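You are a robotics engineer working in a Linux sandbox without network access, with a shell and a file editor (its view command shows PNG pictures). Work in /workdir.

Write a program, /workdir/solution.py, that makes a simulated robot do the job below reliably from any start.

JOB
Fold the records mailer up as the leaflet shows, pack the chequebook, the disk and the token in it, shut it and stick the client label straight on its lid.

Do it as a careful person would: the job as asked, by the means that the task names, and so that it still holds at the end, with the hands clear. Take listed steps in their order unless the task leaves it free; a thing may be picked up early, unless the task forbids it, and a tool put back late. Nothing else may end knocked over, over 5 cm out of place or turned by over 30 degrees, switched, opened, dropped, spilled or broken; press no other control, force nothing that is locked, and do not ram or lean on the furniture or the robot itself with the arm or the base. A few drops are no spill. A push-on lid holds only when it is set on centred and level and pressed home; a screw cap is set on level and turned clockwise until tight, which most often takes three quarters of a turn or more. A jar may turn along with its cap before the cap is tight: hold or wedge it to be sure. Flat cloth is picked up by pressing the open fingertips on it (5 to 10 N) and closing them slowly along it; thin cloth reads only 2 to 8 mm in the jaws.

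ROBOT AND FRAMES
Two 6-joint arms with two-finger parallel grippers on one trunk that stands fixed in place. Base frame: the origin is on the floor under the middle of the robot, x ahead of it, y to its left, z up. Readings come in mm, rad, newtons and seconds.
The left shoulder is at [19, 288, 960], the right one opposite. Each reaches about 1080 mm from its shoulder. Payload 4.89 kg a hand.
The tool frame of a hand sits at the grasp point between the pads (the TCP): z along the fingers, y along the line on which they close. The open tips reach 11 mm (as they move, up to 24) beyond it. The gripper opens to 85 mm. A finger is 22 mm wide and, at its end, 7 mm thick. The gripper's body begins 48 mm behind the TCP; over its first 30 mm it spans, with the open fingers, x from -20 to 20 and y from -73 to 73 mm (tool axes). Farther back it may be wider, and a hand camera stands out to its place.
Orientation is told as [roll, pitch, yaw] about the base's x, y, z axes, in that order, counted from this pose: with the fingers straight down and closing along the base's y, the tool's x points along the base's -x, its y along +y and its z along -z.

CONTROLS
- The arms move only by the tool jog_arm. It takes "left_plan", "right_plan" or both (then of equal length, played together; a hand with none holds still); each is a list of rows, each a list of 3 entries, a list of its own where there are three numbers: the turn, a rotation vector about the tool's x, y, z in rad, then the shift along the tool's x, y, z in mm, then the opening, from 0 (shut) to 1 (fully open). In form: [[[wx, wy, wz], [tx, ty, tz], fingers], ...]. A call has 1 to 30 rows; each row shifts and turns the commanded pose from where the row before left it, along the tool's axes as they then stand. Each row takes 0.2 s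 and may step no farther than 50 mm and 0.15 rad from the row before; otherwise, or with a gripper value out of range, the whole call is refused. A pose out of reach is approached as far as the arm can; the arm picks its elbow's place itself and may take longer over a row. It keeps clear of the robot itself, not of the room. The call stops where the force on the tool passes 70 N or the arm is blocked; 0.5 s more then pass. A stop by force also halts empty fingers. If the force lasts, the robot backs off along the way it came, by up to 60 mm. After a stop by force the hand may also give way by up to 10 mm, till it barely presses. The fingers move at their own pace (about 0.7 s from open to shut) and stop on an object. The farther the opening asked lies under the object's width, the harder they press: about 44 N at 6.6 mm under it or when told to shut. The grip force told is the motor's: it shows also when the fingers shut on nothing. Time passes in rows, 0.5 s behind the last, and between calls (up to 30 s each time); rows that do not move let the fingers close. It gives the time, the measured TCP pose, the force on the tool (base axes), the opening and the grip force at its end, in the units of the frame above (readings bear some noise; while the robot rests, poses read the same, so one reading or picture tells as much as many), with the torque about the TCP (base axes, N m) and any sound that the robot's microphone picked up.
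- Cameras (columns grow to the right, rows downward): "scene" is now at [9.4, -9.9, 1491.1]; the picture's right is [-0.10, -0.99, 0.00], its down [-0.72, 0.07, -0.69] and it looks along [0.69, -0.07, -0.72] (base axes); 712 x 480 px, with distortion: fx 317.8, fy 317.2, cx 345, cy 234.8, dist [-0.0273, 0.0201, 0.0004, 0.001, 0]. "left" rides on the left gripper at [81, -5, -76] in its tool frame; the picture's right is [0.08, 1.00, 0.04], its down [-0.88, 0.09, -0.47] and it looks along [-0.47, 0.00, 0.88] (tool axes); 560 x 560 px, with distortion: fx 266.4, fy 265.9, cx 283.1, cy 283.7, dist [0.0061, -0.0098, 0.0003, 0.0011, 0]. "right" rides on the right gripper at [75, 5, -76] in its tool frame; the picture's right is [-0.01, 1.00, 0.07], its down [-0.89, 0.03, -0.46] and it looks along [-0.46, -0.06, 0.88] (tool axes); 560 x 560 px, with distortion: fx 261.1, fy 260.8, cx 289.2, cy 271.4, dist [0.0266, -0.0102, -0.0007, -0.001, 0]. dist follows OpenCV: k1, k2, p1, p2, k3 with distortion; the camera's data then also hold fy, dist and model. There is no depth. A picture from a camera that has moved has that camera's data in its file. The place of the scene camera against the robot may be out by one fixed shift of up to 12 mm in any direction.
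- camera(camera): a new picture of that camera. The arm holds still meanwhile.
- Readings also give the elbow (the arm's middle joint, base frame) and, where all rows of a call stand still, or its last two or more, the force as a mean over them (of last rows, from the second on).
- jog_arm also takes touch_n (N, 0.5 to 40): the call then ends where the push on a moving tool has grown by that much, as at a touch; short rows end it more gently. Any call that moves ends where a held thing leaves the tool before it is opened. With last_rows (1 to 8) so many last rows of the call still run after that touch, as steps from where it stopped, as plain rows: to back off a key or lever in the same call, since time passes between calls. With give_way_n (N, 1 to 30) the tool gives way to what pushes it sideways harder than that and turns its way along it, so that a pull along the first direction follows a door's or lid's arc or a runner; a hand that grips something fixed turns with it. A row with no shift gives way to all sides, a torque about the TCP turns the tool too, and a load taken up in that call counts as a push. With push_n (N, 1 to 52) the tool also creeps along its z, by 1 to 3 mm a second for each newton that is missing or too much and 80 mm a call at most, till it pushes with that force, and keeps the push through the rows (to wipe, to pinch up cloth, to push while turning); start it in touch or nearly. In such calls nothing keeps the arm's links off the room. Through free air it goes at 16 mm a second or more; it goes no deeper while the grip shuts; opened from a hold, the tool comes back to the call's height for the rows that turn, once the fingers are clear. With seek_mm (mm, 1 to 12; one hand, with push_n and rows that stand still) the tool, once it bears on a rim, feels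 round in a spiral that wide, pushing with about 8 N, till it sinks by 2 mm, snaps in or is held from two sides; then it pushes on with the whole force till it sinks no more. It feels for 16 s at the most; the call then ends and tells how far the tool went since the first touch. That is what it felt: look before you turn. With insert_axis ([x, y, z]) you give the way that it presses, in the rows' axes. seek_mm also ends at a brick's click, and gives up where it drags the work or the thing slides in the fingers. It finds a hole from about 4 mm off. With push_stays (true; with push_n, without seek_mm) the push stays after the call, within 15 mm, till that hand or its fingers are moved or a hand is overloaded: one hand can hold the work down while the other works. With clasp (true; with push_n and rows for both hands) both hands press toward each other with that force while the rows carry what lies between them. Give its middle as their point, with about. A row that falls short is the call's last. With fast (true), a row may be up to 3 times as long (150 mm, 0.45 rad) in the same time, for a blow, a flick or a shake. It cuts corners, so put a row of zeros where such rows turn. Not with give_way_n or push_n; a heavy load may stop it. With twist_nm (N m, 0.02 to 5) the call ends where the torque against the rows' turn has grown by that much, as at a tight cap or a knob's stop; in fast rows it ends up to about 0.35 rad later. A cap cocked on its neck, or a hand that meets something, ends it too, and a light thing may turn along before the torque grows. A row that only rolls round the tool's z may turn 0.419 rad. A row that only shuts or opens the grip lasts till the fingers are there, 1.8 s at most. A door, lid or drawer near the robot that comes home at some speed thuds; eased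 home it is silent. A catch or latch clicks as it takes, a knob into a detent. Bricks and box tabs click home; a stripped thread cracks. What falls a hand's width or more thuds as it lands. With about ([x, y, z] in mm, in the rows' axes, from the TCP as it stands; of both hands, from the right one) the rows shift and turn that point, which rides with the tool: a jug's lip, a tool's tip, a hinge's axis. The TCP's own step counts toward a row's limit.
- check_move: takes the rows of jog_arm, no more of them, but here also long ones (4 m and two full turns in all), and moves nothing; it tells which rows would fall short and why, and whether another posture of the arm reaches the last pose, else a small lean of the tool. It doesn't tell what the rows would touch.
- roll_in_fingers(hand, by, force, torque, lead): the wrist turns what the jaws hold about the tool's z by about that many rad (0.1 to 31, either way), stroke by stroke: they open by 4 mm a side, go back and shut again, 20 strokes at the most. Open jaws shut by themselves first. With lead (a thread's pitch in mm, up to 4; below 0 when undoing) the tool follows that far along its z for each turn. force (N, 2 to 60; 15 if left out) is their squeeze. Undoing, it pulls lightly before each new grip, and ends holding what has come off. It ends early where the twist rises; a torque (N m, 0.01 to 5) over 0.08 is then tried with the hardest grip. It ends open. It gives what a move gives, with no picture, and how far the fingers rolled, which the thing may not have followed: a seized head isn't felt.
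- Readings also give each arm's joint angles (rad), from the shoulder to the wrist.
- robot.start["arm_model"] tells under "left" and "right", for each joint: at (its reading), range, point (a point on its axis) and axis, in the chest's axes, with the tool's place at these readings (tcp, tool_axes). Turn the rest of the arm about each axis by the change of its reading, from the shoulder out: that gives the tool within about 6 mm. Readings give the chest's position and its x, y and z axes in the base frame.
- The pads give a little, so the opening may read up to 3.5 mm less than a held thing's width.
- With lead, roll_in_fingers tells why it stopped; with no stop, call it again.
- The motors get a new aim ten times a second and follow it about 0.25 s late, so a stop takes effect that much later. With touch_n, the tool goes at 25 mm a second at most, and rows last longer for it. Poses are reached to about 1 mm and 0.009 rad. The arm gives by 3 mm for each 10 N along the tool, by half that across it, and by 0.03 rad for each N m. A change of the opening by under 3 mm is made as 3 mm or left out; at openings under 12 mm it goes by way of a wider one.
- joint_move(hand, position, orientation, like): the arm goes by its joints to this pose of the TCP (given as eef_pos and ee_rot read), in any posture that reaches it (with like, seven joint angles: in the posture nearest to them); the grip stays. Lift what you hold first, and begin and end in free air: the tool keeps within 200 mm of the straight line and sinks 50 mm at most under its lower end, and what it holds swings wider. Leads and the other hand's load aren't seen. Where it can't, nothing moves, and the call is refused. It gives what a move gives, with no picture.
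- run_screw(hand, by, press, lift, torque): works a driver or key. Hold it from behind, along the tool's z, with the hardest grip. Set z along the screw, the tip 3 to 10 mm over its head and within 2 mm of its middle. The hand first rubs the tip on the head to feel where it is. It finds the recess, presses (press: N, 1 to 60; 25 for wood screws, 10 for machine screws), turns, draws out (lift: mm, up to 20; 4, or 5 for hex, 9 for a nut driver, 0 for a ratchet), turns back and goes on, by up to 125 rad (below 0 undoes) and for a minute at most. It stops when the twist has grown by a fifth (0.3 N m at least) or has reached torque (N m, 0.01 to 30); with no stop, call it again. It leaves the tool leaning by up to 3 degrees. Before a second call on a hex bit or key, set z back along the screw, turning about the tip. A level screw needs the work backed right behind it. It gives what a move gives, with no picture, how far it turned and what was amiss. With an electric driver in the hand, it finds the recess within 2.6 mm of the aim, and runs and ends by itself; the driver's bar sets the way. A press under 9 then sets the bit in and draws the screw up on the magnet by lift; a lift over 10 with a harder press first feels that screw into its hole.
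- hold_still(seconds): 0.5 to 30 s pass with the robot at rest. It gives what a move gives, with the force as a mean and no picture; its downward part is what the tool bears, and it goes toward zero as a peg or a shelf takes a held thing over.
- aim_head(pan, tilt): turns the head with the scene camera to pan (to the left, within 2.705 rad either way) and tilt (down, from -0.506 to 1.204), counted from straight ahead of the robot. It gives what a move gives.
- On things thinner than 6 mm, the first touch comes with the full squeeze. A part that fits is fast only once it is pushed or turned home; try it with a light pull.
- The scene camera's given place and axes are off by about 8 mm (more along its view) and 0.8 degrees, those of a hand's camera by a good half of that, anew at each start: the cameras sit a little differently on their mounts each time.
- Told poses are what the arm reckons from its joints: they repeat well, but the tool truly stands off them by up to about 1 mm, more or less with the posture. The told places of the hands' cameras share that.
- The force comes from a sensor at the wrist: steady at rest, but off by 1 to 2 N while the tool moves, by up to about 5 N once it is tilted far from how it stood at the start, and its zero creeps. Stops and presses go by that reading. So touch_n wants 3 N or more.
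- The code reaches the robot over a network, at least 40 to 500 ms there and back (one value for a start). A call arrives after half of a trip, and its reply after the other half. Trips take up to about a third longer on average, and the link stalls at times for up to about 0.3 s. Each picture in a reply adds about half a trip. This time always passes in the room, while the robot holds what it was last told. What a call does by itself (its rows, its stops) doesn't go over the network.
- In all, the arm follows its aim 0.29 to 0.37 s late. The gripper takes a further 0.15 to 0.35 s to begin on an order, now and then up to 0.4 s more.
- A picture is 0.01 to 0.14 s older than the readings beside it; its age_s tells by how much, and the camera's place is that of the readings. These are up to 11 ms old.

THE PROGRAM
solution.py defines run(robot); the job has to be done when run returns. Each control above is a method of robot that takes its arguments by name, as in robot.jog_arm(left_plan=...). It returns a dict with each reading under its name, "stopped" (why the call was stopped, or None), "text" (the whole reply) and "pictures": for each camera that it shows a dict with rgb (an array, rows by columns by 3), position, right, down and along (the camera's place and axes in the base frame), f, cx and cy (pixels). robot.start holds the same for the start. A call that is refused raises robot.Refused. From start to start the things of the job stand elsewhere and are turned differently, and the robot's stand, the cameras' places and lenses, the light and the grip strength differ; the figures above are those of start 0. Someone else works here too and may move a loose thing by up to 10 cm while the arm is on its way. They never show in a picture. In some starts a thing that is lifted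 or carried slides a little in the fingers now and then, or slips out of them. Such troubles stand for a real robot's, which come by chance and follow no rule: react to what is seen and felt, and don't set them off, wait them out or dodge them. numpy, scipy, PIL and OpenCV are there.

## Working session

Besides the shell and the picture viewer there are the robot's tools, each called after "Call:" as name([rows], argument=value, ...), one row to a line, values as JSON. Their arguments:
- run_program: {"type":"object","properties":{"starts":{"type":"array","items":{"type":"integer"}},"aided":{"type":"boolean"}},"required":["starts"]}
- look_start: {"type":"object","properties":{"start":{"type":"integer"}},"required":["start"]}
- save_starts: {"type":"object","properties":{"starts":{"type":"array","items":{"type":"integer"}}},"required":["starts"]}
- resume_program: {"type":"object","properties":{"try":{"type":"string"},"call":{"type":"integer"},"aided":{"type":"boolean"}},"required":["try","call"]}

Start 0 reads:
time_s: 0.0
left_eef_pos: [545.0, 129.4, 1068.2]
left_ee_rot: [-0.002, 0.001, 0.003]
left_contact_force: [0.0, 0.0, 0.0]
left_moment: [0.0, 0.0, 0.0]
left_finger_gap: 85.2
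left_gripper_force: 0.0
left_joint angles: [0.3, 0.15, 0.0, 1.599, 1.749, 1.569, 0.302]
left_elbow: [118.9, 394.1, 1380.0]
right_eef_pos: [545.3, -351.9, 1079.9]
right_ee_rot: [-0.002, -0.002, -0.002]
right_contact_force: [0.0, 0.0, 0.0]
right_moment: [0.0, 0.0, 0.0]
right_finger_gap: 85.2
right_gripper_force: 0.1
right_joint angles: [-0.136, -0.037, 0.0, 1.77, 1.735, 1.573, -0.136]
right_elbow: [45.0, -411.0, 1385.0]
chest position: [0.0, 0.0, 960.2]
chest axes: [[1.0, 0.0, 0.0], [0.0, 1.0, 0.0], [0.0, 0.0, 1.0]]
head pan, tilt: [-0.103, 0.806]
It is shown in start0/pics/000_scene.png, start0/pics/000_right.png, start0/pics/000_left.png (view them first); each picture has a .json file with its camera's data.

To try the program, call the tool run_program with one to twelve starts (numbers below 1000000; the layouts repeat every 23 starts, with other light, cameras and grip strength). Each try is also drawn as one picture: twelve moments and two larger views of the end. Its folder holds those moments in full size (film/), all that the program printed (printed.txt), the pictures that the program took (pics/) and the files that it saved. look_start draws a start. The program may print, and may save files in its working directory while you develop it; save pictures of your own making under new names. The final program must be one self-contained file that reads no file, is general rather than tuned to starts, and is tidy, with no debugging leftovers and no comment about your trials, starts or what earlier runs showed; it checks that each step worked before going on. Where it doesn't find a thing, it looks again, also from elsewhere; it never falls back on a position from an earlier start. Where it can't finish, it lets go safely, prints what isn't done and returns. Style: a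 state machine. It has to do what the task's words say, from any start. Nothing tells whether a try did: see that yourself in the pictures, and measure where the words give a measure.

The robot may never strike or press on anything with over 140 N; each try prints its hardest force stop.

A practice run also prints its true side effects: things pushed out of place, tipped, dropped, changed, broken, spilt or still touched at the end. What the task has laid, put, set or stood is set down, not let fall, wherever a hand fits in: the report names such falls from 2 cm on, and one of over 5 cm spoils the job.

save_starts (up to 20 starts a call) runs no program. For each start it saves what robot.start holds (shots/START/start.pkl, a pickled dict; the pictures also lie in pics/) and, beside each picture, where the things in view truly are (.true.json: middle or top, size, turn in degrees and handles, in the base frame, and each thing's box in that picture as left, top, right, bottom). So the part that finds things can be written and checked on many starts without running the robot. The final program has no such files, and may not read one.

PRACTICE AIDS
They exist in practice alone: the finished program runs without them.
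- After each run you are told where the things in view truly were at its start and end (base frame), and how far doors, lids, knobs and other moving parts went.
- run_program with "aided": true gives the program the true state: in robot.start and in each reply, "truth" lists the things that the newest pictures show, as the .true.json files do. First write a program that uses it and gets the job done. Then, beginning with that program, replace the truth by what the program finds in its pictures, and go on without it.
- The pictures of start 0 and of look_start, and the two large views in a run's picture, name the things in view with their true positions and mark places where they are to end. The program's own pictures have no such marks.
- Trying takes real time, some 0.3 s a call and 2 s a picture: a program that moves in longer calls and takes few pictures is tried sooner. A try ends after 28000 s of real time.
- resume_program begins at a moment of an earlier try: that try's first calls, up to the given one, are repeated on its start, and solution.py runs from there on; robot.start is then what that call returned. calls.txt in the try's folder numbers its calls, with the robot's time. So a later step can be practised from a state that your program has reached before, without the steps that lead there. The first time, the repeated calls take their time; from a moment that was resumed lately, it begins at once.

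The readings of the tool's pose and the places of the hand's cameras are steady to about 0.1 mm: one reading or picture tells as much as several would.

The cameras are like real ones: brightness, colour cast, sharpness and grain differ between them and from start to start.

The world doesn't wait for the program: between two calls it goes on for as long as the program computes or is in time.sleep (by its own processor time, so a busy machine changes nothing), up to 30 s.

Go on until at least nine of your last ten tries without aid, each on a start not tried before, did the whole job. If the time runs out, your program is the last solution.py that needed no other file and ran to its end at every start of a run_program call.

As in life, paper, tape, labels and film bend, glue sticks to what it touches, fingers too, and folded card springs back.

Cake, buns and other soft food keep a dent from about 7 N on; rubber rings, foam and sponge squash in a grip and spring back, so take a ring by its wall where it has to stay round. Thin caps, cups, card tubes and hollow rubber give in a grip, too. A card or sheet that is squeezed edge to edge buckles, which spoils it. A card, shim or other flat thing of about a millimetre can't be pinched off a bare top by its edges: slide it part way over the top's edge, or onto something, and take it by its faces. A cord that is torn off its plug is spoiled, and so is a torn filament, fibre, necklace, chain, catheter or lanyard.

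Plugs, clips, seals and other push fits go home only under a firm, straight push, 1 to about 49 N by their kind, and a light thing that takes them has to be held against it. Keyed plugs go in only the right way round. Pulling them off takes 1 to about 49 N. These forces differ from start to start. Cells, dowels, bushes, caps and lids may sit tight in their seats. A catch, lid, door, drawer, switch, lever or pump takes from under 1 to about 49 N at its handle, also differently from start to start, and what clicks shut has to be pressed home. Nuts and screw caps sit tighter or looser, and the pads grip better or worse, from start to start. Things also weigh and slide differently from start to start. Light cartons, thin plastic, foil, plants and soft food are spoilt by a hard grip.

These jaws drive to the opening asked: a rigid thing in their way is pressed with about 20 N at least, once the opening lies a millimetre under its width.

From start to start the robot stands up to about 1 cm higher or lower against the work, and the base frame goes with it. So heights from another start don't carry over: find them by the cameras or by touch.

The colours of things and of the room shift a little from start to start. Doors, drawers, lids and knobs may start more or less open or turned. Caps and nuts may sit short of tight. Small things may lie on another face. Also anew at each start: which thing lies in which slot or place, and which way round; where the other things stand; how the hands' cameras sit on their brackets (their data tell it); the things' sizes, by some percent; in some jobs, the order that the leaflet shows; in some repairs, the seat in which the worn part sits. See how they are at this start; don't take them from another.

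```bash
cd /workdir && ls -laR . | head -50 && cat start0/pics/*.json | head -150; nproc; free -g; python3 -c "import cv2, scipy, numpy; print(cv2.__version__, scipy.__version__, numpy.__version__)"
```

```text
.:
total 16
drwxr-xr-x  4 agent agent 4096 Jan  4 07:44 .
drwxr-xr-x 22 root  root  4096 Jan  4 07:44 ..
drwxr-xr-x  2 agent agent 4096 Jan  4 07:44 pics
drwxr-xr-x  3 agent agent 4096 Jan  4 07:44 start0

./pics:
total 8
drwxr-xr-x 2 agent agent 4096 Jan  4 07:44 .
drwxr-xr-x 4 agent agent 4096 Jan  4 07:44 ..

./start0:
total 12
drwxr-xr-x 3 agent agent 4096 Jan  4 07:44 .
drwxr-xr-x 4 agent agent 4096 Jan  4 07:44 ..
drwxr-xr-x 2 agent agent 4096 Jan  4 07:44 pics

./start0/pics:
total 1392
drwxr-xr-x 2 agent agent   4096 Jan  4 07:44 .
drwxr-xr-x 3 agent agent   4096 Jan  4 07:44 ..
-rw-r--r-- 1 agent agent    273 Jan  1  1970 000_left.json
-rw-r--r-- 1 agent agent 514328 Jan  1  1970 000_left.png
-rw-r--r-- 1 agent agent    276 Jan  1  1970 000_right.json
-rw-r--r-- 1 agent agent 403500 Jan  1  1970 000_right.png
-rw-r--r-- 1 agent agent    271 Jan  1  1970 000_scene.json
-rw-r--r-- 1 agent agent 480927 Jan  1  1970 000_scene.png
{"position": [463.2, 122.9, 1145.3], "right": [-0.0807, 0.9958, -0.0425], "down": [0.8795, 0.0912, 0.467], "along": [0.469, 0.0004, -0.8832], "f": 266.4, "cx": 283.1, "cy": 283.7, "fy": 265.9, "dist": [0.0061, -0.0098, 0.0003, 0.0011, 0], "model": "radial", "age_s": 0.121}{"position": [471.2, -345.7, 1154.9], "right": [0.0061, 0.9977, -0.0669], "down": [0.8848, 0.0258, 0.4653], "along": [0.4659, -0.062, -0.8827], "f": 261.1, "cx": 289.2, "cy": 271.4, "fy": 260.8, "dist": [0.0266, -0.0102, -0.0007, -0.001, 0], "model": "radial", "age_s": 0.116}{"position": [9.4, -9.9, 1491.1], "right": [-0.1034, -0.9946, 0.0], "down": [-0.7179, 0.0746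, -0.6922], "along": [0.6884, -0.0716, -0.7218], "f": 317.8, "cx": 345.0, "cy": 234.8, "fy": 317.2, "dist": [-0.0273, 0.0201, 0.0004, 0.001, 0], "model": "radial", "age_s": 0.097}2
               total        used        free      shared  buff/cache   available
Mem:               3           0           3           0           0           3
Swap:              0           0           0
4.12.0 1.16.1 2.3.5
```

View /workdir/start0/pics/000_scene.png

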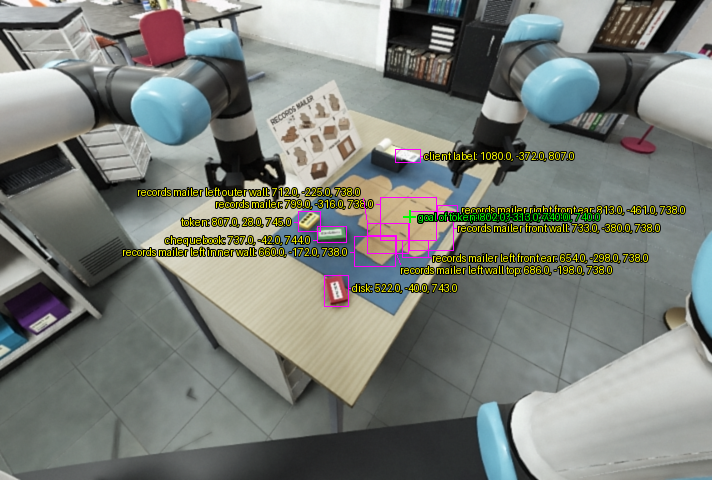

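View /workdir/start0/pics/000_right.png

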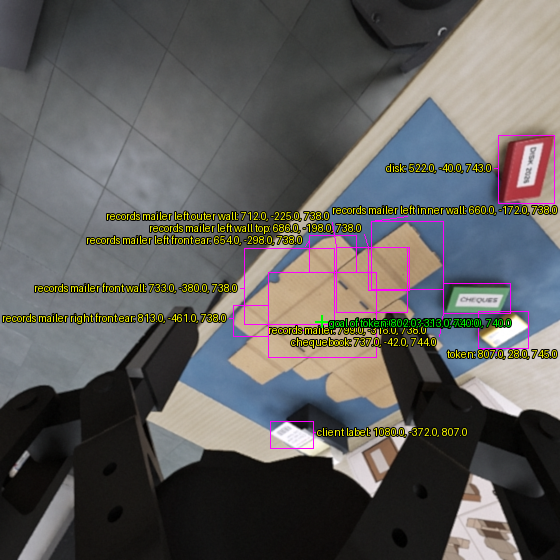

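View /workdir/start0/pics/000_left.png

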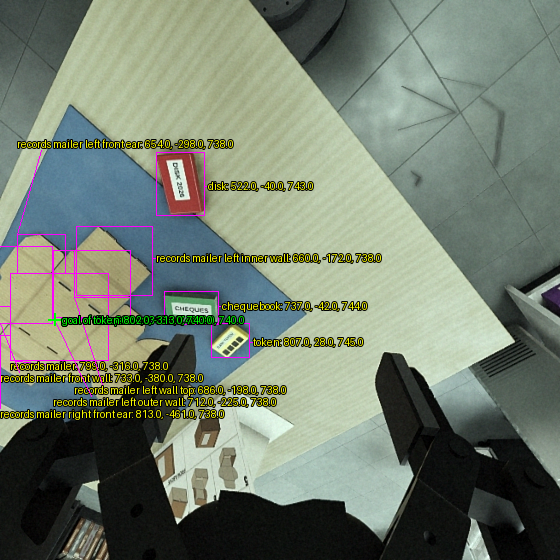

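Call:
save_starts(starts=[0,1,2,3,4,5,6,7,8,9,10,11])

```text
shots/0: start.pkl, pics/000_scene.true.json, pics/000_right.true.json, pics/000_left.true.json
shots/1: start.pkl, pics/000_scene.true.json, pics/000_right.true.json, pics/000_left.true.json
shots/2: start.pkl, pics/000_scene.true.json, pics/000_right.true.json, pics/000_left.true.json
shots/3: start.pkl, pics/000_scene.true.json, pics/000_right.true.json, pics/000_left.true.json
shots/4: start.pkl, pics/000_scene.true.json, pics/000_right.true.json, pics/000_left.true.json
shots/5: start.pkl, pics/000_scene.true.json, pics/000_right.true.json, pics/000_left.true.json
shots/6: start.pkl, pics/000_scene.true.json, pics/000_right.true.json, pics/000_left.true.json
shots/7: start.pkl, pics/000_scene.true.json, pics/000_right.true.json, pics/000_left.true.json
shots/8: start.pkl, pics/000_scene.true.json, pics/000_right.true.json, pics/000_left.true.json
shots/9: start.pkl, pics/000_scene.true.json, pics/000_right.true.json, pics/000_left.true.json
shots/10: start.pkl, pics/000_scene.true.json, pics/000_right.true.json, pics/000_left.true.json
shots/11: start.pkl, pics/000_scene.true.json, pics/000_right.true.json, pics/000_left.true.json
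```

Call:
look_start(start=0)

```text
time_s: 0.0
left_eef_pos: [545.0, 129.4, 1068.2]
left_ee_rot: [-0.002, 0.001, 0.003]
left_contact_force: [0.0, 0.0, 0.0]
left_moment: [0.0, 0.0, 0.0]
left_finger_gap: 85.2
left_gripper_force: 0.0
left_joint angles: [0.3, 0.15, 0.0, 1.599, 1.749, 1.569, 0.302]
left_elbow: [118.9, 394.1, 1380.0]
right_eef_pos: [545.3, -351.9, 1079.9]
right_ee_rot: [-0.002, -0.002, -0.002]
right_contact_force: [0.0, 0.0, 0.0]
right_moment: [0.0, 0.0, 0.0]
right_finger_gap: 85.2
right_gripper_force: 0.1
right_joint angles: [-0.136, -0.037, 0.0, 1.77, 1.735, 1.573, -0.136]
right_elbow: [45.0, -411.0, 1385.0]
chest position: [0.0, 0.0, 960.2]
chest axes: [[1.0, 0.0, 0.0], [0.0, 1.0, 0.0], [0.0, 0.0, 1.0]]
head pan, tilt: [-0.103, 0.806]
pictures: runs/002_start0/pics/000_scene.png, runs/002_start0/pics/000_right.png, runs/002_start0/pics/000_left.png
```

Call:
save_starts(starts=[12,13,14,15,16,17,18,19,20,21,22])

```text
shots/12: start.pkl, pics/000_scene.true.json, pics/000_right.true.json, pics/000_left.true.json
shots/13: start.pkl, pics/000_scene.true.json, pics/000_right.true.json, pics/000_left.true.json
shots/14: start.pkl, pics/000_scene.true.json, pics/000_right.true.json, pics/000_left.true.json
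shots/15: start.pkl, pics/000_scene.true.json, pics/000_right.true.json, pics/000_left.true.json
shots/16: start.pkl, pics/000_scene.true.json, pics/000_right.true.json, pics/000_left.true.json
shots/17: start.pkl, pics/000_scene.true.json, pics/000_right.true.json, pics/000_left.true.json
shots/18: start.pkl, pics/000_scene.true.json, pics/000_right.true.json, pics/000_left.true.json
shots/19: start.pkl, pics/000_scene.true.json, pics/000_right.true.json, pics/000_left.true.json
shots/20: start.pkl, pics/000_scene.true.json, pics/000_right.true.json, pics/000_left.true.json
shots/21: start.pkl, pics/000_scene.true.json, pics/000_right.true.json, pics/000_left.true.json
shots/22: start.pkl, pics/000_scene.true.json, pics/000_right.true.json, pics/000_left.true.json
```

```bash
cd /workdir && ls shots/0 shots/0/pics && cat shots/0/pics/000_scene.true.json && python3 -c "
import pickle
s=pickle.load(open('shots/0/start.pkl','rb'))
for k,v in s.items():
    if k!='pictures': print(k,':',v)
print({k:(v if k!='rgb' else v.shape) for k,v in s['pictures']['scene'].items()})
"
```

```text
shots/0:
pics
start.pkl

shots/0/pics:
000_left.json
000_left.png
000_left.true.json
000_right.json
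000_right.png
000_right.true.json
000_scene.json
000_scene.png
000_scene.true.json
{"time_s": 0.0, "things": [{"name": "records mailer", "centre": [799.0, -316.0, 738.0], "size": [181.0, 118.0, 3.0], "yaw": -46.0, "tilt": 0, "foot_top_z": [737.0, 740.0], "box": [380, 197, 436, 240]}, {"name": "chequebook", "centre": [737.0, -42.0, 744.0], "size": [92.0, 53.0, 15.0], "yaw": 91.0, "tilt": 0, "foot_top_z": [737.0, 752.0], "box": [317, 226, 346, 242]}, {"name": "records mailer inside", "top": [802.0, -313.0, 740.0], "size": [137.0, 91.0], "yaw": -46.0}, {"name": "disk", "centre": [522.0, -40.0, 743.0], "size": [82.0, 50.0, 15.0], "yaw": 8.0, "tilt": 3, "foot_top_z": [733.0, 753.0], "box": [324, 275, 348, 306]}, {"name": "token", "centre": [807.0, 28.0, 745.0], "size": [70.0, 42.0, 16.0], "yaw": 142.0, "tilt": 0, "foot_top_z": [737.0, 753.0], "box": [298, 211, 320, 231]}, {"name": "client label", "centre": [1080.0, -372.0, 807.0], "size": [60.0, 80.0, 0.0], "yaw": -40.0, "tilt": 0, "foot_top_z": [807.0, 808.0], "box": [395, 149, 420, 162]}, {"name": "records mailer left front ear", "centre": [654.0, -298.0, 738.0], "handles": [[643.0, -281.0, 738.0]], "moves": "turns", "axis": [0.72, 0.7, 0.0], "pivot": [671.0, -318.0, 738.0], "now": -0.0, "shut_open": [90.0, 0.0], "box": [402, 240, 428, 257]}, {"name": "records mailer front wall", "centre": [733.0, -380.0, 738.0], "moves": "turns", "axis": [-0.7, 0.72, 0.0], "pivot": [757.0, -357.0, 738.0], "now": 0.0, "shut_open": [90.0, 0.0], "box": [409, 211, 453, 250]}, {"name": "records mailer left wall top", "centre": [686.0, -198.0, 738.0], "moves": "turns", "axis": [0.72, 0.7, 0.0], "pivot": [688.0, -201.0, 738.0], "now": -0.0, "shut_open": [90.0, 0.0], "box": [367, 235, 396, 253]}, {"name": "records mailer left outer wall", "centre":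 [712.0, -225.0, 738.0], "moves": "turns", "axis": [0.72, 0.7, 0.0], "pivot": [736.0, -250.0, 738.0], "now": -0.0, "shut_open": [90.0, 0.0], "box": [367, 223, 408, 253]}, {"name": "records mailer left inner wall", "centre": [660.0, -172.0, 738.0], "handles": [[642.0, -153.0, 738.0]], "moves": "turns", "axis": [0.72, 0.7, 0.0], "pivot": [684.0, -196.0, 738.0], "now": -0.0, "shut_open": [90.0, 0.0], "box": [354, 236, 395, 266]}, {"name": "records mailer right front ear", "centre": [813.0, -461.0, 738.0], "handles": [[830.0, -474.0, 738.0]], "moves": "turns", "axis": [-0.72, -0.7, 0.0], "pivot": [793.0, -444.0, 738.0], "now": -0.0, "shut_open": [90.0, 0.0], "box": [437, 205, 457, 220]}]}stopped : None
text : time_s: 0.0
left_eef_pos: [545.0, 129.4, 1068.2]
left_ee_rot: [-0.002, 0.001, 0.003]
left_contact_force: [0.0, 0.0, 0.0]
left_moment: [0.0, 0.0, 0.0]
left_finger_gap: 85.2
left_gripper_force: 0.0
left_joint angles: [0.3, 0.15, 0.0, 1.599, 1.749, 1.569, 0.302]
left_elbow: [118.9, 394.1, 1380.0]
right_eef_pos: [545.3, -351.9, 1079.9]
right_ee_rot: [-0.002, -0.002, -0.002]
right_contact_force: [0.0, 0.0, 0.0]
right_moment: [0.0, 0.0, 0.0]
right_finger_gap: 85.2
right_gripper_force: 0.1
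right_joint angles: [-0.136, -0.037, 0.0, 1.77, 1.735, 1.573, -0.136]
right_elbow: [45.0, -411.0, 1385.0]
chest position: [0.0, 0.0, 960.2]
chest axes: [[1.0, 0.0, 0.0], [0.0, 1.0, 0.0], [0.0, 0.0, 1.0]]
head pan, tilt: [-0.103, 0.806]
time_s : 0.0
left_eef_pos : [545.0, 129.4, 1068.2]
left_ee_rot : [-0.002, 0.001, 0.003]
left_contact_force : [0.0, 0.0, 0.0]
left_moment : [0.0, 0.0, 0.0]
left_finger_gap : 85.2
left_gripper_force : 0.0
left_joint angles : [0.3, 0.15, 0.0, 1.599, 1.749, 1.569, 0.302]
left_elbow : [118.9, 394.1, 1380.0]
right_eef_pos : [545.3, -351.9, 1079.9]
right_ee_rot : [-0.002, -0.002, -0.002]
right_contact_force : [0.0, 0.0, 0.0]
right_moment : [0.0, 0.0, 0.0]
right_finger_gap : 85.2
right_gripper_force : 0.1
right_joint angles : [-0.136, -0.037, 0.0, 1.77, 1.735, 1.573, -0.136]
right_elbow : [45.0, -411.0, 1385.0]
chest position : [0.0, 0.0, 960.2]
chest axes : [[1.0, 0.0, 0.0], [0.0, 1.0, 0.0], [0.0, 0.0, 1.0]]
head pan, tilt : [-0.103, 0.806]
arm_model : {'left': {'at': [0.29985, 0.15045, 0.0, 1.59942, 1.74882, 1.56905, 0.30247], 'range': [[-2.96706, 2.96706], [-1.65806, 1.95477], [0.0, 0.0], [0.03491, 2.86234], [-1.15192, 4.76475], [-2.96706, 2.96706], [-3.05433, 3.05433]], 'point': [[60.0, 420.0, 0.0], [19.2, 288.2, 0.0], [19.2, 288.2, 0.0], [118.8, 394.5, 420.2], [487.3, 280.6, 350.4], [449.8, 159.2, 350.4], [545.2, 129.5, 250.3]], 'axis': [[0.0, 0.0, -1.0], [0.2954, 0.9554, 0.0], [0.0, 0.0, 0.0], [0.2954, 0.9554, 0.0], [-0.2954, -0.9554, 0.0], [0.9554, -0.2954, -0.0011], [0.0015, 0.0014, 1.0]], 'slides': [False, False, False, False, False, False, False], 'tcp': [545.0, 129.3, 108.2], 'tool_axes': [[-1.0, -0.0027, 0.0015], [-0.0027, 1.0, -0.0014], [-0.0015, -0.0014, -1.0]]}, 'right': {'at': [-0.13683, -0.037, 0.0, 1.76959, 1.73451, 1.57237, -0.13596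], 'range': [[-2.96706, 2.96706], [-1.65806, 1.95477], [0.0, 0.0], [0.03491, 2.86234], [-1.15192, 4.76475], [-2.96706, 2.96706], [-3.05433, 3.05433]], 'point': [[60.0, -420.0, 0.0], [78.8, -283.3, 0.0], [78.8, -283.3, 0.0], [45.4, -410.9, 424.7], [428.6, -463.7, 361.6], [446.0, -337.9, 361.6], [545.2, -351.7, 261.8]], 'axis': [[0.0, 0.0, 1.0], [0.1365, 0.9906, 0.0], [0.0, 0.0, 0.0], [0.1365, 0.9906, 0.0], [-0.1365, -0.9906, 0.0], [-0.9906, 0.1365, -0.002], [0.0018, -0.0018, -1.0]], 'slides': [False, False, False, False, False, False, False], 'tcp': [545.5, -352.0, 119.7], 'tool_axes': [[-1.0, 0.0009, -0.0018], [0.0009, 1.0, -0.0018], [0.0018, -0.0018, -1.0]]}}
{'position': array([   9.4,   -9.9, 1491.1]), 'right': array([-0.1034, -0.9946,  0.    ]), 'down': array([-0.7179,  0.0746, -0.6922]), 'along': array([ 0.6884, -0.0716, -0.7218]), 'f': 317.8, 'cx': 345.0, 'cy': 234.8, 'fy': 317.2, 'dist': array([-0.0273,  0.0201,  0.0004,  0.001 ,  0.    ]), 'model': 'radial', 'age_s': 0.097, 'rgb': (480, 712, 3)}
```

```bash
cd /workdir && python3 -c "
import json,glob
for i in range(23):
    d={}
    for c in ['scene','left','right']:
        for t in json.load(open(f'shots/{i}/pics/000_{c}.true.json'))['things']:
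            d[t['name']]=t
    print('---',i)
    for n,t in d.items():
        if 'moves' in t: continue
        print('  ',n,t.get('centre',t.get('top')),t['size'],t['yaw'],t.get('tilt'),t.get('foot_top_z'))
    print('  ',[n.replace('records mailer ','') for n,t in d.items() if 'moves' in t])
"
mkdir -p tmp; python3 -c "
from PIL import Image
for k in range(2):
    W=Image.new('RGB',(712*3,480*4))
    for j in range(12):
        i=k*12+j
        if i<23: W.paste(Image.open(f'shots/{i}/pics/000_scene.png'),(712*(j%3),480*(j//3)))
    W.save(f'tmp/sheet{k}.png')
"
```

```text
--- 0
   records mailer [799.0, -316.0, 738.0] [181.0, 118.0, 3.0] -46.0 0 [737.0, 740.0]
   chequebook [737.0, -42.0, 744.0] [92.0, 53.0, 15.0] 91.0 0 [737.0, 752.0]
   records mailer inside [802.0, -313.0, 740.0] [137.0, 91.0] -46.0 None None
   disk [522.0, -40.0, 743.0] [82.0, 50.0, 15.0] 8.0 3 [733.0, 753.0]
   token [807.0, 28.0, 745.0] [70.0, 42.0, 16.0] 142.0 0 [737.0, 753.0]
   client label [1080.0, -372.0, 807.0] [60.0, 80.0, 0.0] -40.0 0 [807.0, 808.0]
   ['left front ear', 'front wall', 'left wall top', 'left outer wall', 'left inner wall', 'right front ear']
--- 1
   records mailer [809.0, -531.0, 746.0] [181.0, 118.0, 3.0] -46.0 0 [744.0, 747.0]
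   chequebook [828.0, -116.0, 752.0] [91.0, 53.0, 15.0] -53.0 0 [744.0, 759.0]
   records mailer inside [811.0, -528.0, 747.0] [137.0, 91.0] -46.0 None None
   disk [632.0, -71.0, 751.0] [88.0, 54.0, 16.0] -55.0 3 [740.0, 761.0]
   token [723.0, -212.0, 752.0] [70.0, 42.0, 16.0] 56.0 0 [744.0, 760.0]
   client label [1049.0, -563.0, 815.0] [60.0, 80.0, 0.0] -48.0 0 [814.0, 815.0]
   ['left front ear', 'left inner wall', 'left wall top', 'left outer wall']
--- 2
   records mailer [800.0, -291.0, 740.0] [181.0, 118.0, 3.0] -44.0 0 [738.0, 741.0]
   chequebook [730.0, -24.0, 746.0] [89.0, 52.0, 15.0] 120.0 0 [738.0, 754.0]
   records mailer inside [802.0, -288.0, 741.0] [137.0, 91.0] -44.0 None None
   disk [613.0, -78.0, 746.0] [89.0, 54.0, 15.0] -136.0 0 [738.0, 754.0]
   token [705.0, 85.0, 746.0] [70.0, 42.0, 16.0] 134.0 0 [738.0, 754.0]
   client label [1079.0, -345.0, 809.0] [60.0, 80.0, 0.0] -40.0 0 [808.0, 810.0]
   ['left front ear', 'front wall', 'left inner wall', 'left wall top', 'left outer wall', 'right front ear', 'left lid wing', 'left back ear']
--- 3
   records mailer [806.0, -287.0, 750.0] [181.0, 118.0, 3.0] -48.0 0 [748.0, 751.0]
   chequebook [573.0, -12.0, 756.0] [94.0, 54.0, 15.0] -35.0 0 [748.0, 764.0]
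   records mailer inside [809.0, -285.0, 751.0] [137.0, 91.0] -48.0 None None
   disk [827.0, 7.0, 757.0] [90.0, 55.0, 17.0] -19.0 0 [748.0, 765.0]
   token [719.0, 108.0, 756.0] [70.0, 42.0, 16.0] -41.0 0 [748.0, 764.0]
   client label [1079.0, -349.0, 819.0] [60.0, 80.0, 0.0] -42.0 0 [818.0, 820.0]
   ['left front ear', 'front wall', 'left inner wall', 'right front ear', 'left wall top', 'left outer wall', 'left back ear', 'left lid wing', 'right outer wall']
--- 4
   records mailer [724.0, -493.0, 731.0] [181.0, 118.0, 3.0] -66.0 0 [729.0, 732.0]
   chequebook [618.0, -160.0, 737.0] [90.0, 52.0, 16.0] 179.0 0 [729.0, 745.0]
   records mailer inside [728.0, -492.0, 732.0] [137.0, 91.0] -66.0 None None
   disk [524.0, -163.0, 737.0] [87.0, 53.0, 17.0] -65.0 4 [725.0, 749.0]
   token [750.0, -129.0, 737.0] [70.0, 42.0, 16.0] -161.0 0 [729.0, 745.0]
   client label [983.0, -598.0, 800.0] [60.0, 80.0, 0.0] -52.0 0 [799.0, 801.0]
   blue desk pad [795.0, -434.0, 727.0] [740.0, 470.0, 4.0] -52.0 0 [725.0, 729.0]
   ['left front ear', 'front wall', 'left outer wall', 'left wall top', 'left inner wall', 'right front ear', 'left back ear', 'right outer wall', 'back wall']
--- 5
   records mailer [746.0, -462.0, 731.0] [181.0, 118.0, 3.0] -50.0 0 [729.0, 732.0]
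   chequebook [686.0, -57.0, 737.0] [88.0, 51.0, 15.0] -5.0 0 [729.0, 745.0]
   records mailer inside [749.0, -460.0, 732.0] [137.0, 91.0] -50.0 None None
   disk [545.0, -119.0, 736.0] [85.0, 52.0, 15.0] 176.0 3 [725.0, 746.0]
   token [785.0, -151.0, 737.0] [70.0, 42.0, 16.0] 27.0 0 [729.0, 745.0]
   client label [1008.0, -566.0, 800.0] [60.0, 80.0, 0.0] -50.0 0 [799.0, 801.0]
   ['left front ear', 'left inner wall', 'left wall top', 'left outer wall', 'front wall', 'left back ear', 'left lid wing', 'right front ear']
--- 6
   records mailer [813.0, -333.0, 738.0] [181.0, 118.0, 3.0] -20.0 0 [737.0, 740.0]
   chequebook [693.0, 60.0, 745.0] [91.0, 53.0, 15.0] -140.0 0 [737.0, 752.0]
   records mailer inside [815.0, -329.0, 740.0] [137.0, 91.0] -20.0 None None
   disk [518.0, -89.0, 744.0] [91.0, 56.0, 16.0] -139.0 5 [733.0, 755.0]
   token [788.0, 31.0, 745.0] [70.0, 42.0, 16.0] -38.0 0 [737.0, 753.0]
   client label [1088.0, -377.0, 807.0] [60.0, 80.0, 0.0] -39.0 0 [807.0, 808.0]
   ['left front ear', 'front wall', 'left outer wall', 'left wall top', 'left inner wall', 'left lid wing', 'left back ear', 'right front ear', 'tuck flap', 'back wall']
--- 7
   records mailer [803.0, -289.0, 750.0] [181.0, 118.0, 3.0] -2.0 0 [748.0, 751.0]
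   chequebook [459.0, -281.0, 756.0] [93.0, 54.0, 15.0] -11.0 0 [748.0, 764.0]
   records mailer inside [804.0, -285.0, 751.0] [137.0, 91.0] -2.0 None None
   disk [591.0, -112.0, 756.0] [90.0, 55.0, 15.0] -25.0 0 [748.0, 764.0]
   token [528.0, -28.0, 756.0] [70.0, 42.0, 16.0] 14.0 0 [748.0, 764.0]
   client label [1062.0, -185.0, 819.0] [60.0, 80.0, 0.0] -8.0 0 [818.0, 820.0]
   mailer leaflet [852.0, 175.0, 877.0] [420.0, 193.0, 265.0] -7.0 0 [744.0, 1010.0]
   ['left front ear', 'left inner wall', 'left lid wing', 'left wall top', 'tuck flap', 'left outer wall', 'lid', 'left back ear', 'front wall']
--- 8
   records mailer [743.0, -444.0, 747.0] [181.0, 118.0, 3.0] -55.0 0 [745.0, 748.0]
   chequebook [744.0, -166.0, 753.0] [91.0, 53.0, 15.0] -91.0 0 [745.0, 760.0]
   records mailer inside [746.0, -442.0, 748.0] [137.0, 91.0] -55.0 None None
   disk [596.0, -110.0, 753.0] [83.0, 51.0, 16.0] 7.0 0 [745.0, 761.0]
   token [731.0, -36.0, 753.0] [70.0, 42.0, 16.0] 51.0 0 [745.0, 761.0]
   client label [1005.0, -536.0, 816.0] [60.0, 80.0, 0.0] -48.0 0 [815.0, 816.0]
   ['left front ear', 'front wall', 'left inner wall', 'left wall top', 'right front ear', 'left outer wall', 'left back ear', 'left lid wing']
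--- 9
   records mailer [794.0, -229.0, 746.0] [181.0, 118.0, 3.0] -36.0 0 [745.0, 748.0]
   chequebook [701.0, 14.0, 752.0] [93.0, 54.0, 15.0] 147.0 0 [745.0, 760.0]
   records mailer inside [796.0, -225.0, 748.0] [137.0, 91.0] -36.0 None None
   disk [567.0, 52.0, 753.0] [85.0, 52.0, 16.0] 80.0 0 [745.0, 761.0]
   token [635.0, 130.0, 753.0] [70.0, 42.0, 16.0] -137.0 0 [745.0, 761.0]
   client label [1068.0, -272.0, 816.0] [60.0, 80.0, 0.0] -38.0 0 [815.0, 816.0]
   blue desk pad [848.0, -156.0, 743.0] [740.0, 470.0, 4.0] -38.0 0 [741.0, 745.0]
   ['front wall', 'left front ear', 'left outer wall', 'right front ear', 'left wall top', 'left inner wall', 'right outer wall', 'left back ear', 'back wall']
--- 10
   records mailer [807.0, -385.0, 736.0] [181.0, 118.0, 3.0] -31.0 0 [734.0, 737.0]
   chequebook [756.0, -114.0, 742.0] [90.0, 52.0, 15.0] -125.0 0 [734.0, 749.0]
   records mailer inside [809.0, -381.0, 737.0] [137.0, 91.0] -31.0 None None
   disk [540.0, -222.0, 742.0] [84.0, 51.0, 15.0] -28.0 0 [734.0, 749.0]
   token [696.0, -9.0, 742.0] [70.0, 42.0, 16.0] -120.0 0 [734.0, 750.0]
   client label [1083.0, -437.0, 805.0] [60.0, 80.0, 0.0] -41.0 0 [804.0, 806.0]
   ['left lid wing', 'left front ear', 'front wall', 'left back ear', 'left inner wall']
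--- 11
   records mailer [749.0, -433.0, 740.0] [181.0, 118.0, 3.0] -39.0 0 [739.0, 742.0]
   chequebook [752.0, -132.0, 747.0] [89.0, 52.0, 15.0] -172.0 0 [739.0, 754.0]
   records mailer inside [752.0, -430.0, 742.0] [137.0, 91.0] -39.0 None None
   disk [517.0, -175.0, 747.0] [90.0, 55.0, 16.0] -158.0 0 [739.0, 754.0]
   token [712.0, -31.0, 747.0] [70.0, 42.0, 16.0] -52.0 0 [739.0, 755.0]
   client label [1011.0, -531.0, 809.0] [60.0, 80.0, 0.0] -49.0 0 [809.0, 810.0]
   ['left front ear', 'front wall', 'left outer wall', 'left wall top', 'right front ear', 'left inner wall', 'left lid wing', 'left back ear']
--- 12
   records mailer [778.0, -176.0, 736.0] [181.0, 118.0, 3.0] -36.0 0 [735.0, 738.0]
   chequebook [682.0, 89.0, 743.0] [88.0, 51.0, 16.0] -70.0 0 [735.0, 751.0]
   records mailer inside [780.0, -173.0, 738.0] [137.0, 91.0] -36.0 None None
   disk [529.0, 32.0, 743.0] [91.0, 56.0, 15.0] -143.0 0 [735.0, 750.0]
   token [751.0, 164.0, 743.0] [70.0, 42.0, 16.0] 28.0 0 [735.0, 751.0]
   client label [1051.0, -231.0, 805.0] [60.0, 80.0, 0.0] -42.0 0 [805.0, 806.0]
   blue desk pad [838.0, -101.0, 733.0] [740.0, 470.0, 4.0] -42.0 0 [731.0, 735.0]
   ['front wall', 'left front ear', 'right front ear', 'left outer wall', 'right outer wall', 'left wall top', 'right wall top', 'left inner wall', 'back wall']
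--- 13
   records mailer [769.0, -393.0, 732.0] [181.0, 118.0, 3.0] -56.0 0 [731.0, 734.0]
   chequebook [525.0, -185.0, 739.0] [89.0, 51.0, 15.0] -161.0 0 [731.0, 746.0]
   records mailer inside [773.0, -391.0, 734.0] [137.0, 91.0] -56.0 None None
   disk [726.0, -43.0, 739.0] [86.0, 53.0, 17.0] -82.0 0 [731.0, 748.0]
   token [620.0, -79.0, 739.0] [70.0, 42.0, 16.0] 173.0 0 [731.0, 747.0]
   client label [1048.0, -453.0, 802.0] [60.0, 80.0, 0.0] -42.0 0 [801.0, 802.0]
   ['front wall', 'right front ear', 'left front ear', 'right outer wall', 'left outer wall', 'right wall top', 'left wall top', 'left inner wall', 'right inner wall', 'back wall']
--- 14
   records mailer [802.0, -279.0, 743.0] [181.0, 118.0, 3.0] -46.0 0 [741.0, 744.0]
   chequebook [595.0, -4.0, 749.0] [91.0, 52.0, 15.0] 6.0 0 [741.0, 757.0]
   records mailer inside [805.0, -276.0, 744.0] [137.0, 91.0] -46.0 None None
   disk [813.0, 84.0, 749.0] [85.0, 52.0, 17.0] -26.0 0 [741.0, 758.0]
   token [735.0, -13.0, 749.0] [70.0, 42.0, 16.0] 158.0 0 [741.0, 757.0]
   client label [1075.0, -343.0, 812.0] [60.0, 80.0, 0.0] -43.0 0 [811.0, 812.0]
   blue desk pad [865.0, -209.0, 739.0] [740.0, 470.0, 4.0] -43.0 0 [737.0, 741.0]
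   ['left front ear', 'front wall', 'left outer wall', 'right front ear', 'left wall top', 'left inner wall', 'right outer wall', 'left back ear', 'back wall']
--- 15
   records mailer [795.0, -454.0, 735.0] [181.0, 118.0, 3.0] -38.0 0 [734.0, 737.0]
   chequebook [700.0, -131.0, 742.0] [89.0, 52.0, 15.0] 111.0 0 [734.0, 749.0]
   records mailer inside [797.0, -451.0, 737.0] [137.0, 91.0] -38.0 None None
   disk [668.0, -32.0, 741.0] [84.0, 51.0, 15.0] -53.0 4 [730.0, 751.0]
   token [770.0, -70.0, 742.0] [70.0, 42.0, 16.0] 80.0 0 [734.0, 750.0]
   client label [1061.0, -524.0, 805.0] [60.0, 80.0, 0.0] -45.0 0 [804.0, 805.0]
   ['left front ear', 'left inner wall', 'left wall top', 'left outer wall', 'front wall', 'left back ear']
--- 16
   records mailer [824.0, -462.0, 747.0] [181.0, 118.0, 3.0] -31.0 0 [746.0, 749.0]
   chequebook [746.0, -166.0, 753.0] [94.0, 54.0, 15.0] -122.0 0 [746.0, 761.0]
   records mailer inside [826.0, -459.0, 749.0] [137.0, 91.0] -31.0 None None
   disk [654.0, -23.0, 752.0] [89.0, 54.0, 16.0] 165.0 3 [742.0, 763.0]
   token [771.0, -50.0, 754.0] [70.0, 42.0, 16.0] -92.0 0 [746.0, 762.0]
   client label [1062.0, -513.0, 816.0] [60.0, 80.0, 0.0] -49.0 0 [815.0, 817.0]
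   ['left front ear', 'left inner wall', 'left wall top', 'left outer wall', 'front wall']
--- 17
   records mailer [790.0, -317.0, 738.0] [181.0, 118.0, 3.0] -35.0 0 [736.0, 739.0]
   chequebook [735.0, -46.0, 744.0] [93.0, 54.0, 15.0] -30.0 0 [736.0, 751.0]
   records mailer inside [792.0, -313.0, 739.0] [137.0, 91.0] -35.0 None None
   disk [577.0, -46.0, 745.0] [83.0, 50.0, 17.0] -87.0 0 [736.0, 753.0]
   token [725.0, 77.0, 744.0] [70.0, 42.0, 16.0] 27.0 0 [736.0, 752.0]
   client label [1065.0, -371.0, 807.0] [60.0, 80.0, 0.0] -40.0 0 [806.0, 808.0]
   ['left front ear', 'left inner wall', 'left wall top', 'front wall', 'left outer wall', 'left lid wing']
--- 18
   records mailer [767.0, -358.0, 750.0] [181.0, 118.0, 3.0] -57.0 0 [748.0, 751.0]
   chequebook [773.0, -20.0, 756.0] [90.0, 52.0, 16.0] -72.0 0 [748.0, 764.0]
   records mailer inside [770.0, -356.0, 751.0] [137.0, 91.0] -57.0 None None
   disk [527.0, -90.0, 757.0] [81.0, 49.0, 17.0] -100.0 0 [748.0, 765.0]
   token [675.0, -11.0, 756.0] [70.0, 42.0, 16.0] 37.0 0 [748.0, 764.0]
   client label [1037.0, -446.0, 819.0] [60.0, 80.0, 0.0] -47.0 0 [818.0, 820.0]
   blue desk pad [837.0, -298.0, 746.0] [740.0, 470.0, 4.0] -47.0 0 [744.0, 748.0]
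   ['left front ear', 'front wall', 'left outer wall', 'right front ear', 'left wall top', 'left inner wall', 'right outer wall', 'left back ear', 'back wall']
--- 19
   records mailer [800.0, -362.0, 735.0] [181.0, 118.0, 3.0] -52.0 0 [733.0, 736.0]
   chequebook [846.0, -72.0, 741.0] [88.0, 51.0, 15.0] -21.0 0 [733.0, 749.0]
   records mailer inside [803.0, -359.0, 736.0] [137.0, 91.0] -52.0 None None
   disk [578.0, -99.0, 741.0] [89.0, 54.0, 16.0] 103.0 0 [733.0, 749.0]
   token [757.0, 44.0, 741.0] [70.0, 42.0, 16.0] -24.0 0 [733.0, 749.0]
   client label [1058.0, -464.0, 804.0] [60.0, 80.0, 0.0] -50.0 0 [803.0, 805.0]
   ['left front ear', 'front wall', 'left inner wall', 'left outer wall', 'right front ear', 'left wall top', 'left back ear', 'left lid wing', 'right outer wall']
--- 20
   records mailer [810.0, -427.0, 734.0] [181.0, 118.0, 3.0] -49.0 0 [733.0, 736.0]
   chequebook [818.0, -116.0, 740.0] [88.0, 51.0, 16.0] 62.0 0 [733.0, 748.0]
   records mailer inside [813.0, -425.0, 736.0] [137.0, 91.0] -49.0 None None
   disk [558.0, -117.0, 741.0] [82.0, 50.0, 16.0] 6.0 0 [733.0, 749.0]
   token [732.0, -41.0, 741.0] [70.0, 42.0, 16.0] 153.0 0 [733.0, 749.0]
   client label [1022.0, -527.0, 803.0] [60.0, 80.0, 0.0] -50.0 0 [802.0, 804.0]
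   ['left front ear', 'front wall', 'left inner wall', 'left wall top', 'left outer wall']
--- 21
   records mailer [729.0, -474.0, 734.0] [181.0, 118.0, 3.0] -41.0 0 [733.0, 736.0]
   chequebook [610.0, -216.0, 740.0] [94.0, 55.0, 16.0] -62.0 0 [733.0, 748.0]
   records mailer inside [732.0, -471.0, 736.0] [137.0, 91.0] -41.0 None None
   disk [577.0, -84.0, 739.0] [91.0, 56.0, 15.0] 129.0 4 [729.0, 750.0]
   token [681.0, -71.0, 741.0] [70.0, 42.0, 16.0] -69.0 0 [733.0, 749.0]
   client label [998.0, -547.0, 803.0] [60.0, 80.0, 0.0] -45.0 0 [802.0, 804.0]
   ['left front ear', 'left inner wall', 'left wall top', 'left outer wall', 'left lid wing', 'front wall', 'left back ear']
--- 22
   records mailer [826.0, -272.0, 735.0] [181.0, 118.0, 3.0] -1.0 0 [733.0, 736.0]
   chequebook [483.0, -172.0, 741.0] [89.0, 51.0, 15.0] 61.0 0 [733.0, 748.0]
   records mailer inside [826.0, -268.0, 736.0] [137.0, 91.0] -1.0 None None
   disk [523.0, -37.0, 742.0] [85.0, 52.0, 17.0] 0.0 0 [733.0, 750.0]
   token [627.0, -10.0, 741.0] [70.0, 42.0, 16.0] 77.0 0 [733.0, 749.0]
   client label [1079.0, -157.0, 804.0] [60.0, 80.0, 0.0] -4.0 0 [803.0, 805.0]
   mailer leaflet [848.0, 191.0, 862.0] [420.0, 193.0, 265.0] -8.0 0 [729.0, 995.0]
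   ['left inner wall', 'left front ear', 'left wall top', 'left lid wing', 'left outer wall', 'tuck flap', 'left back ear', 'front wall', 'lid']
```

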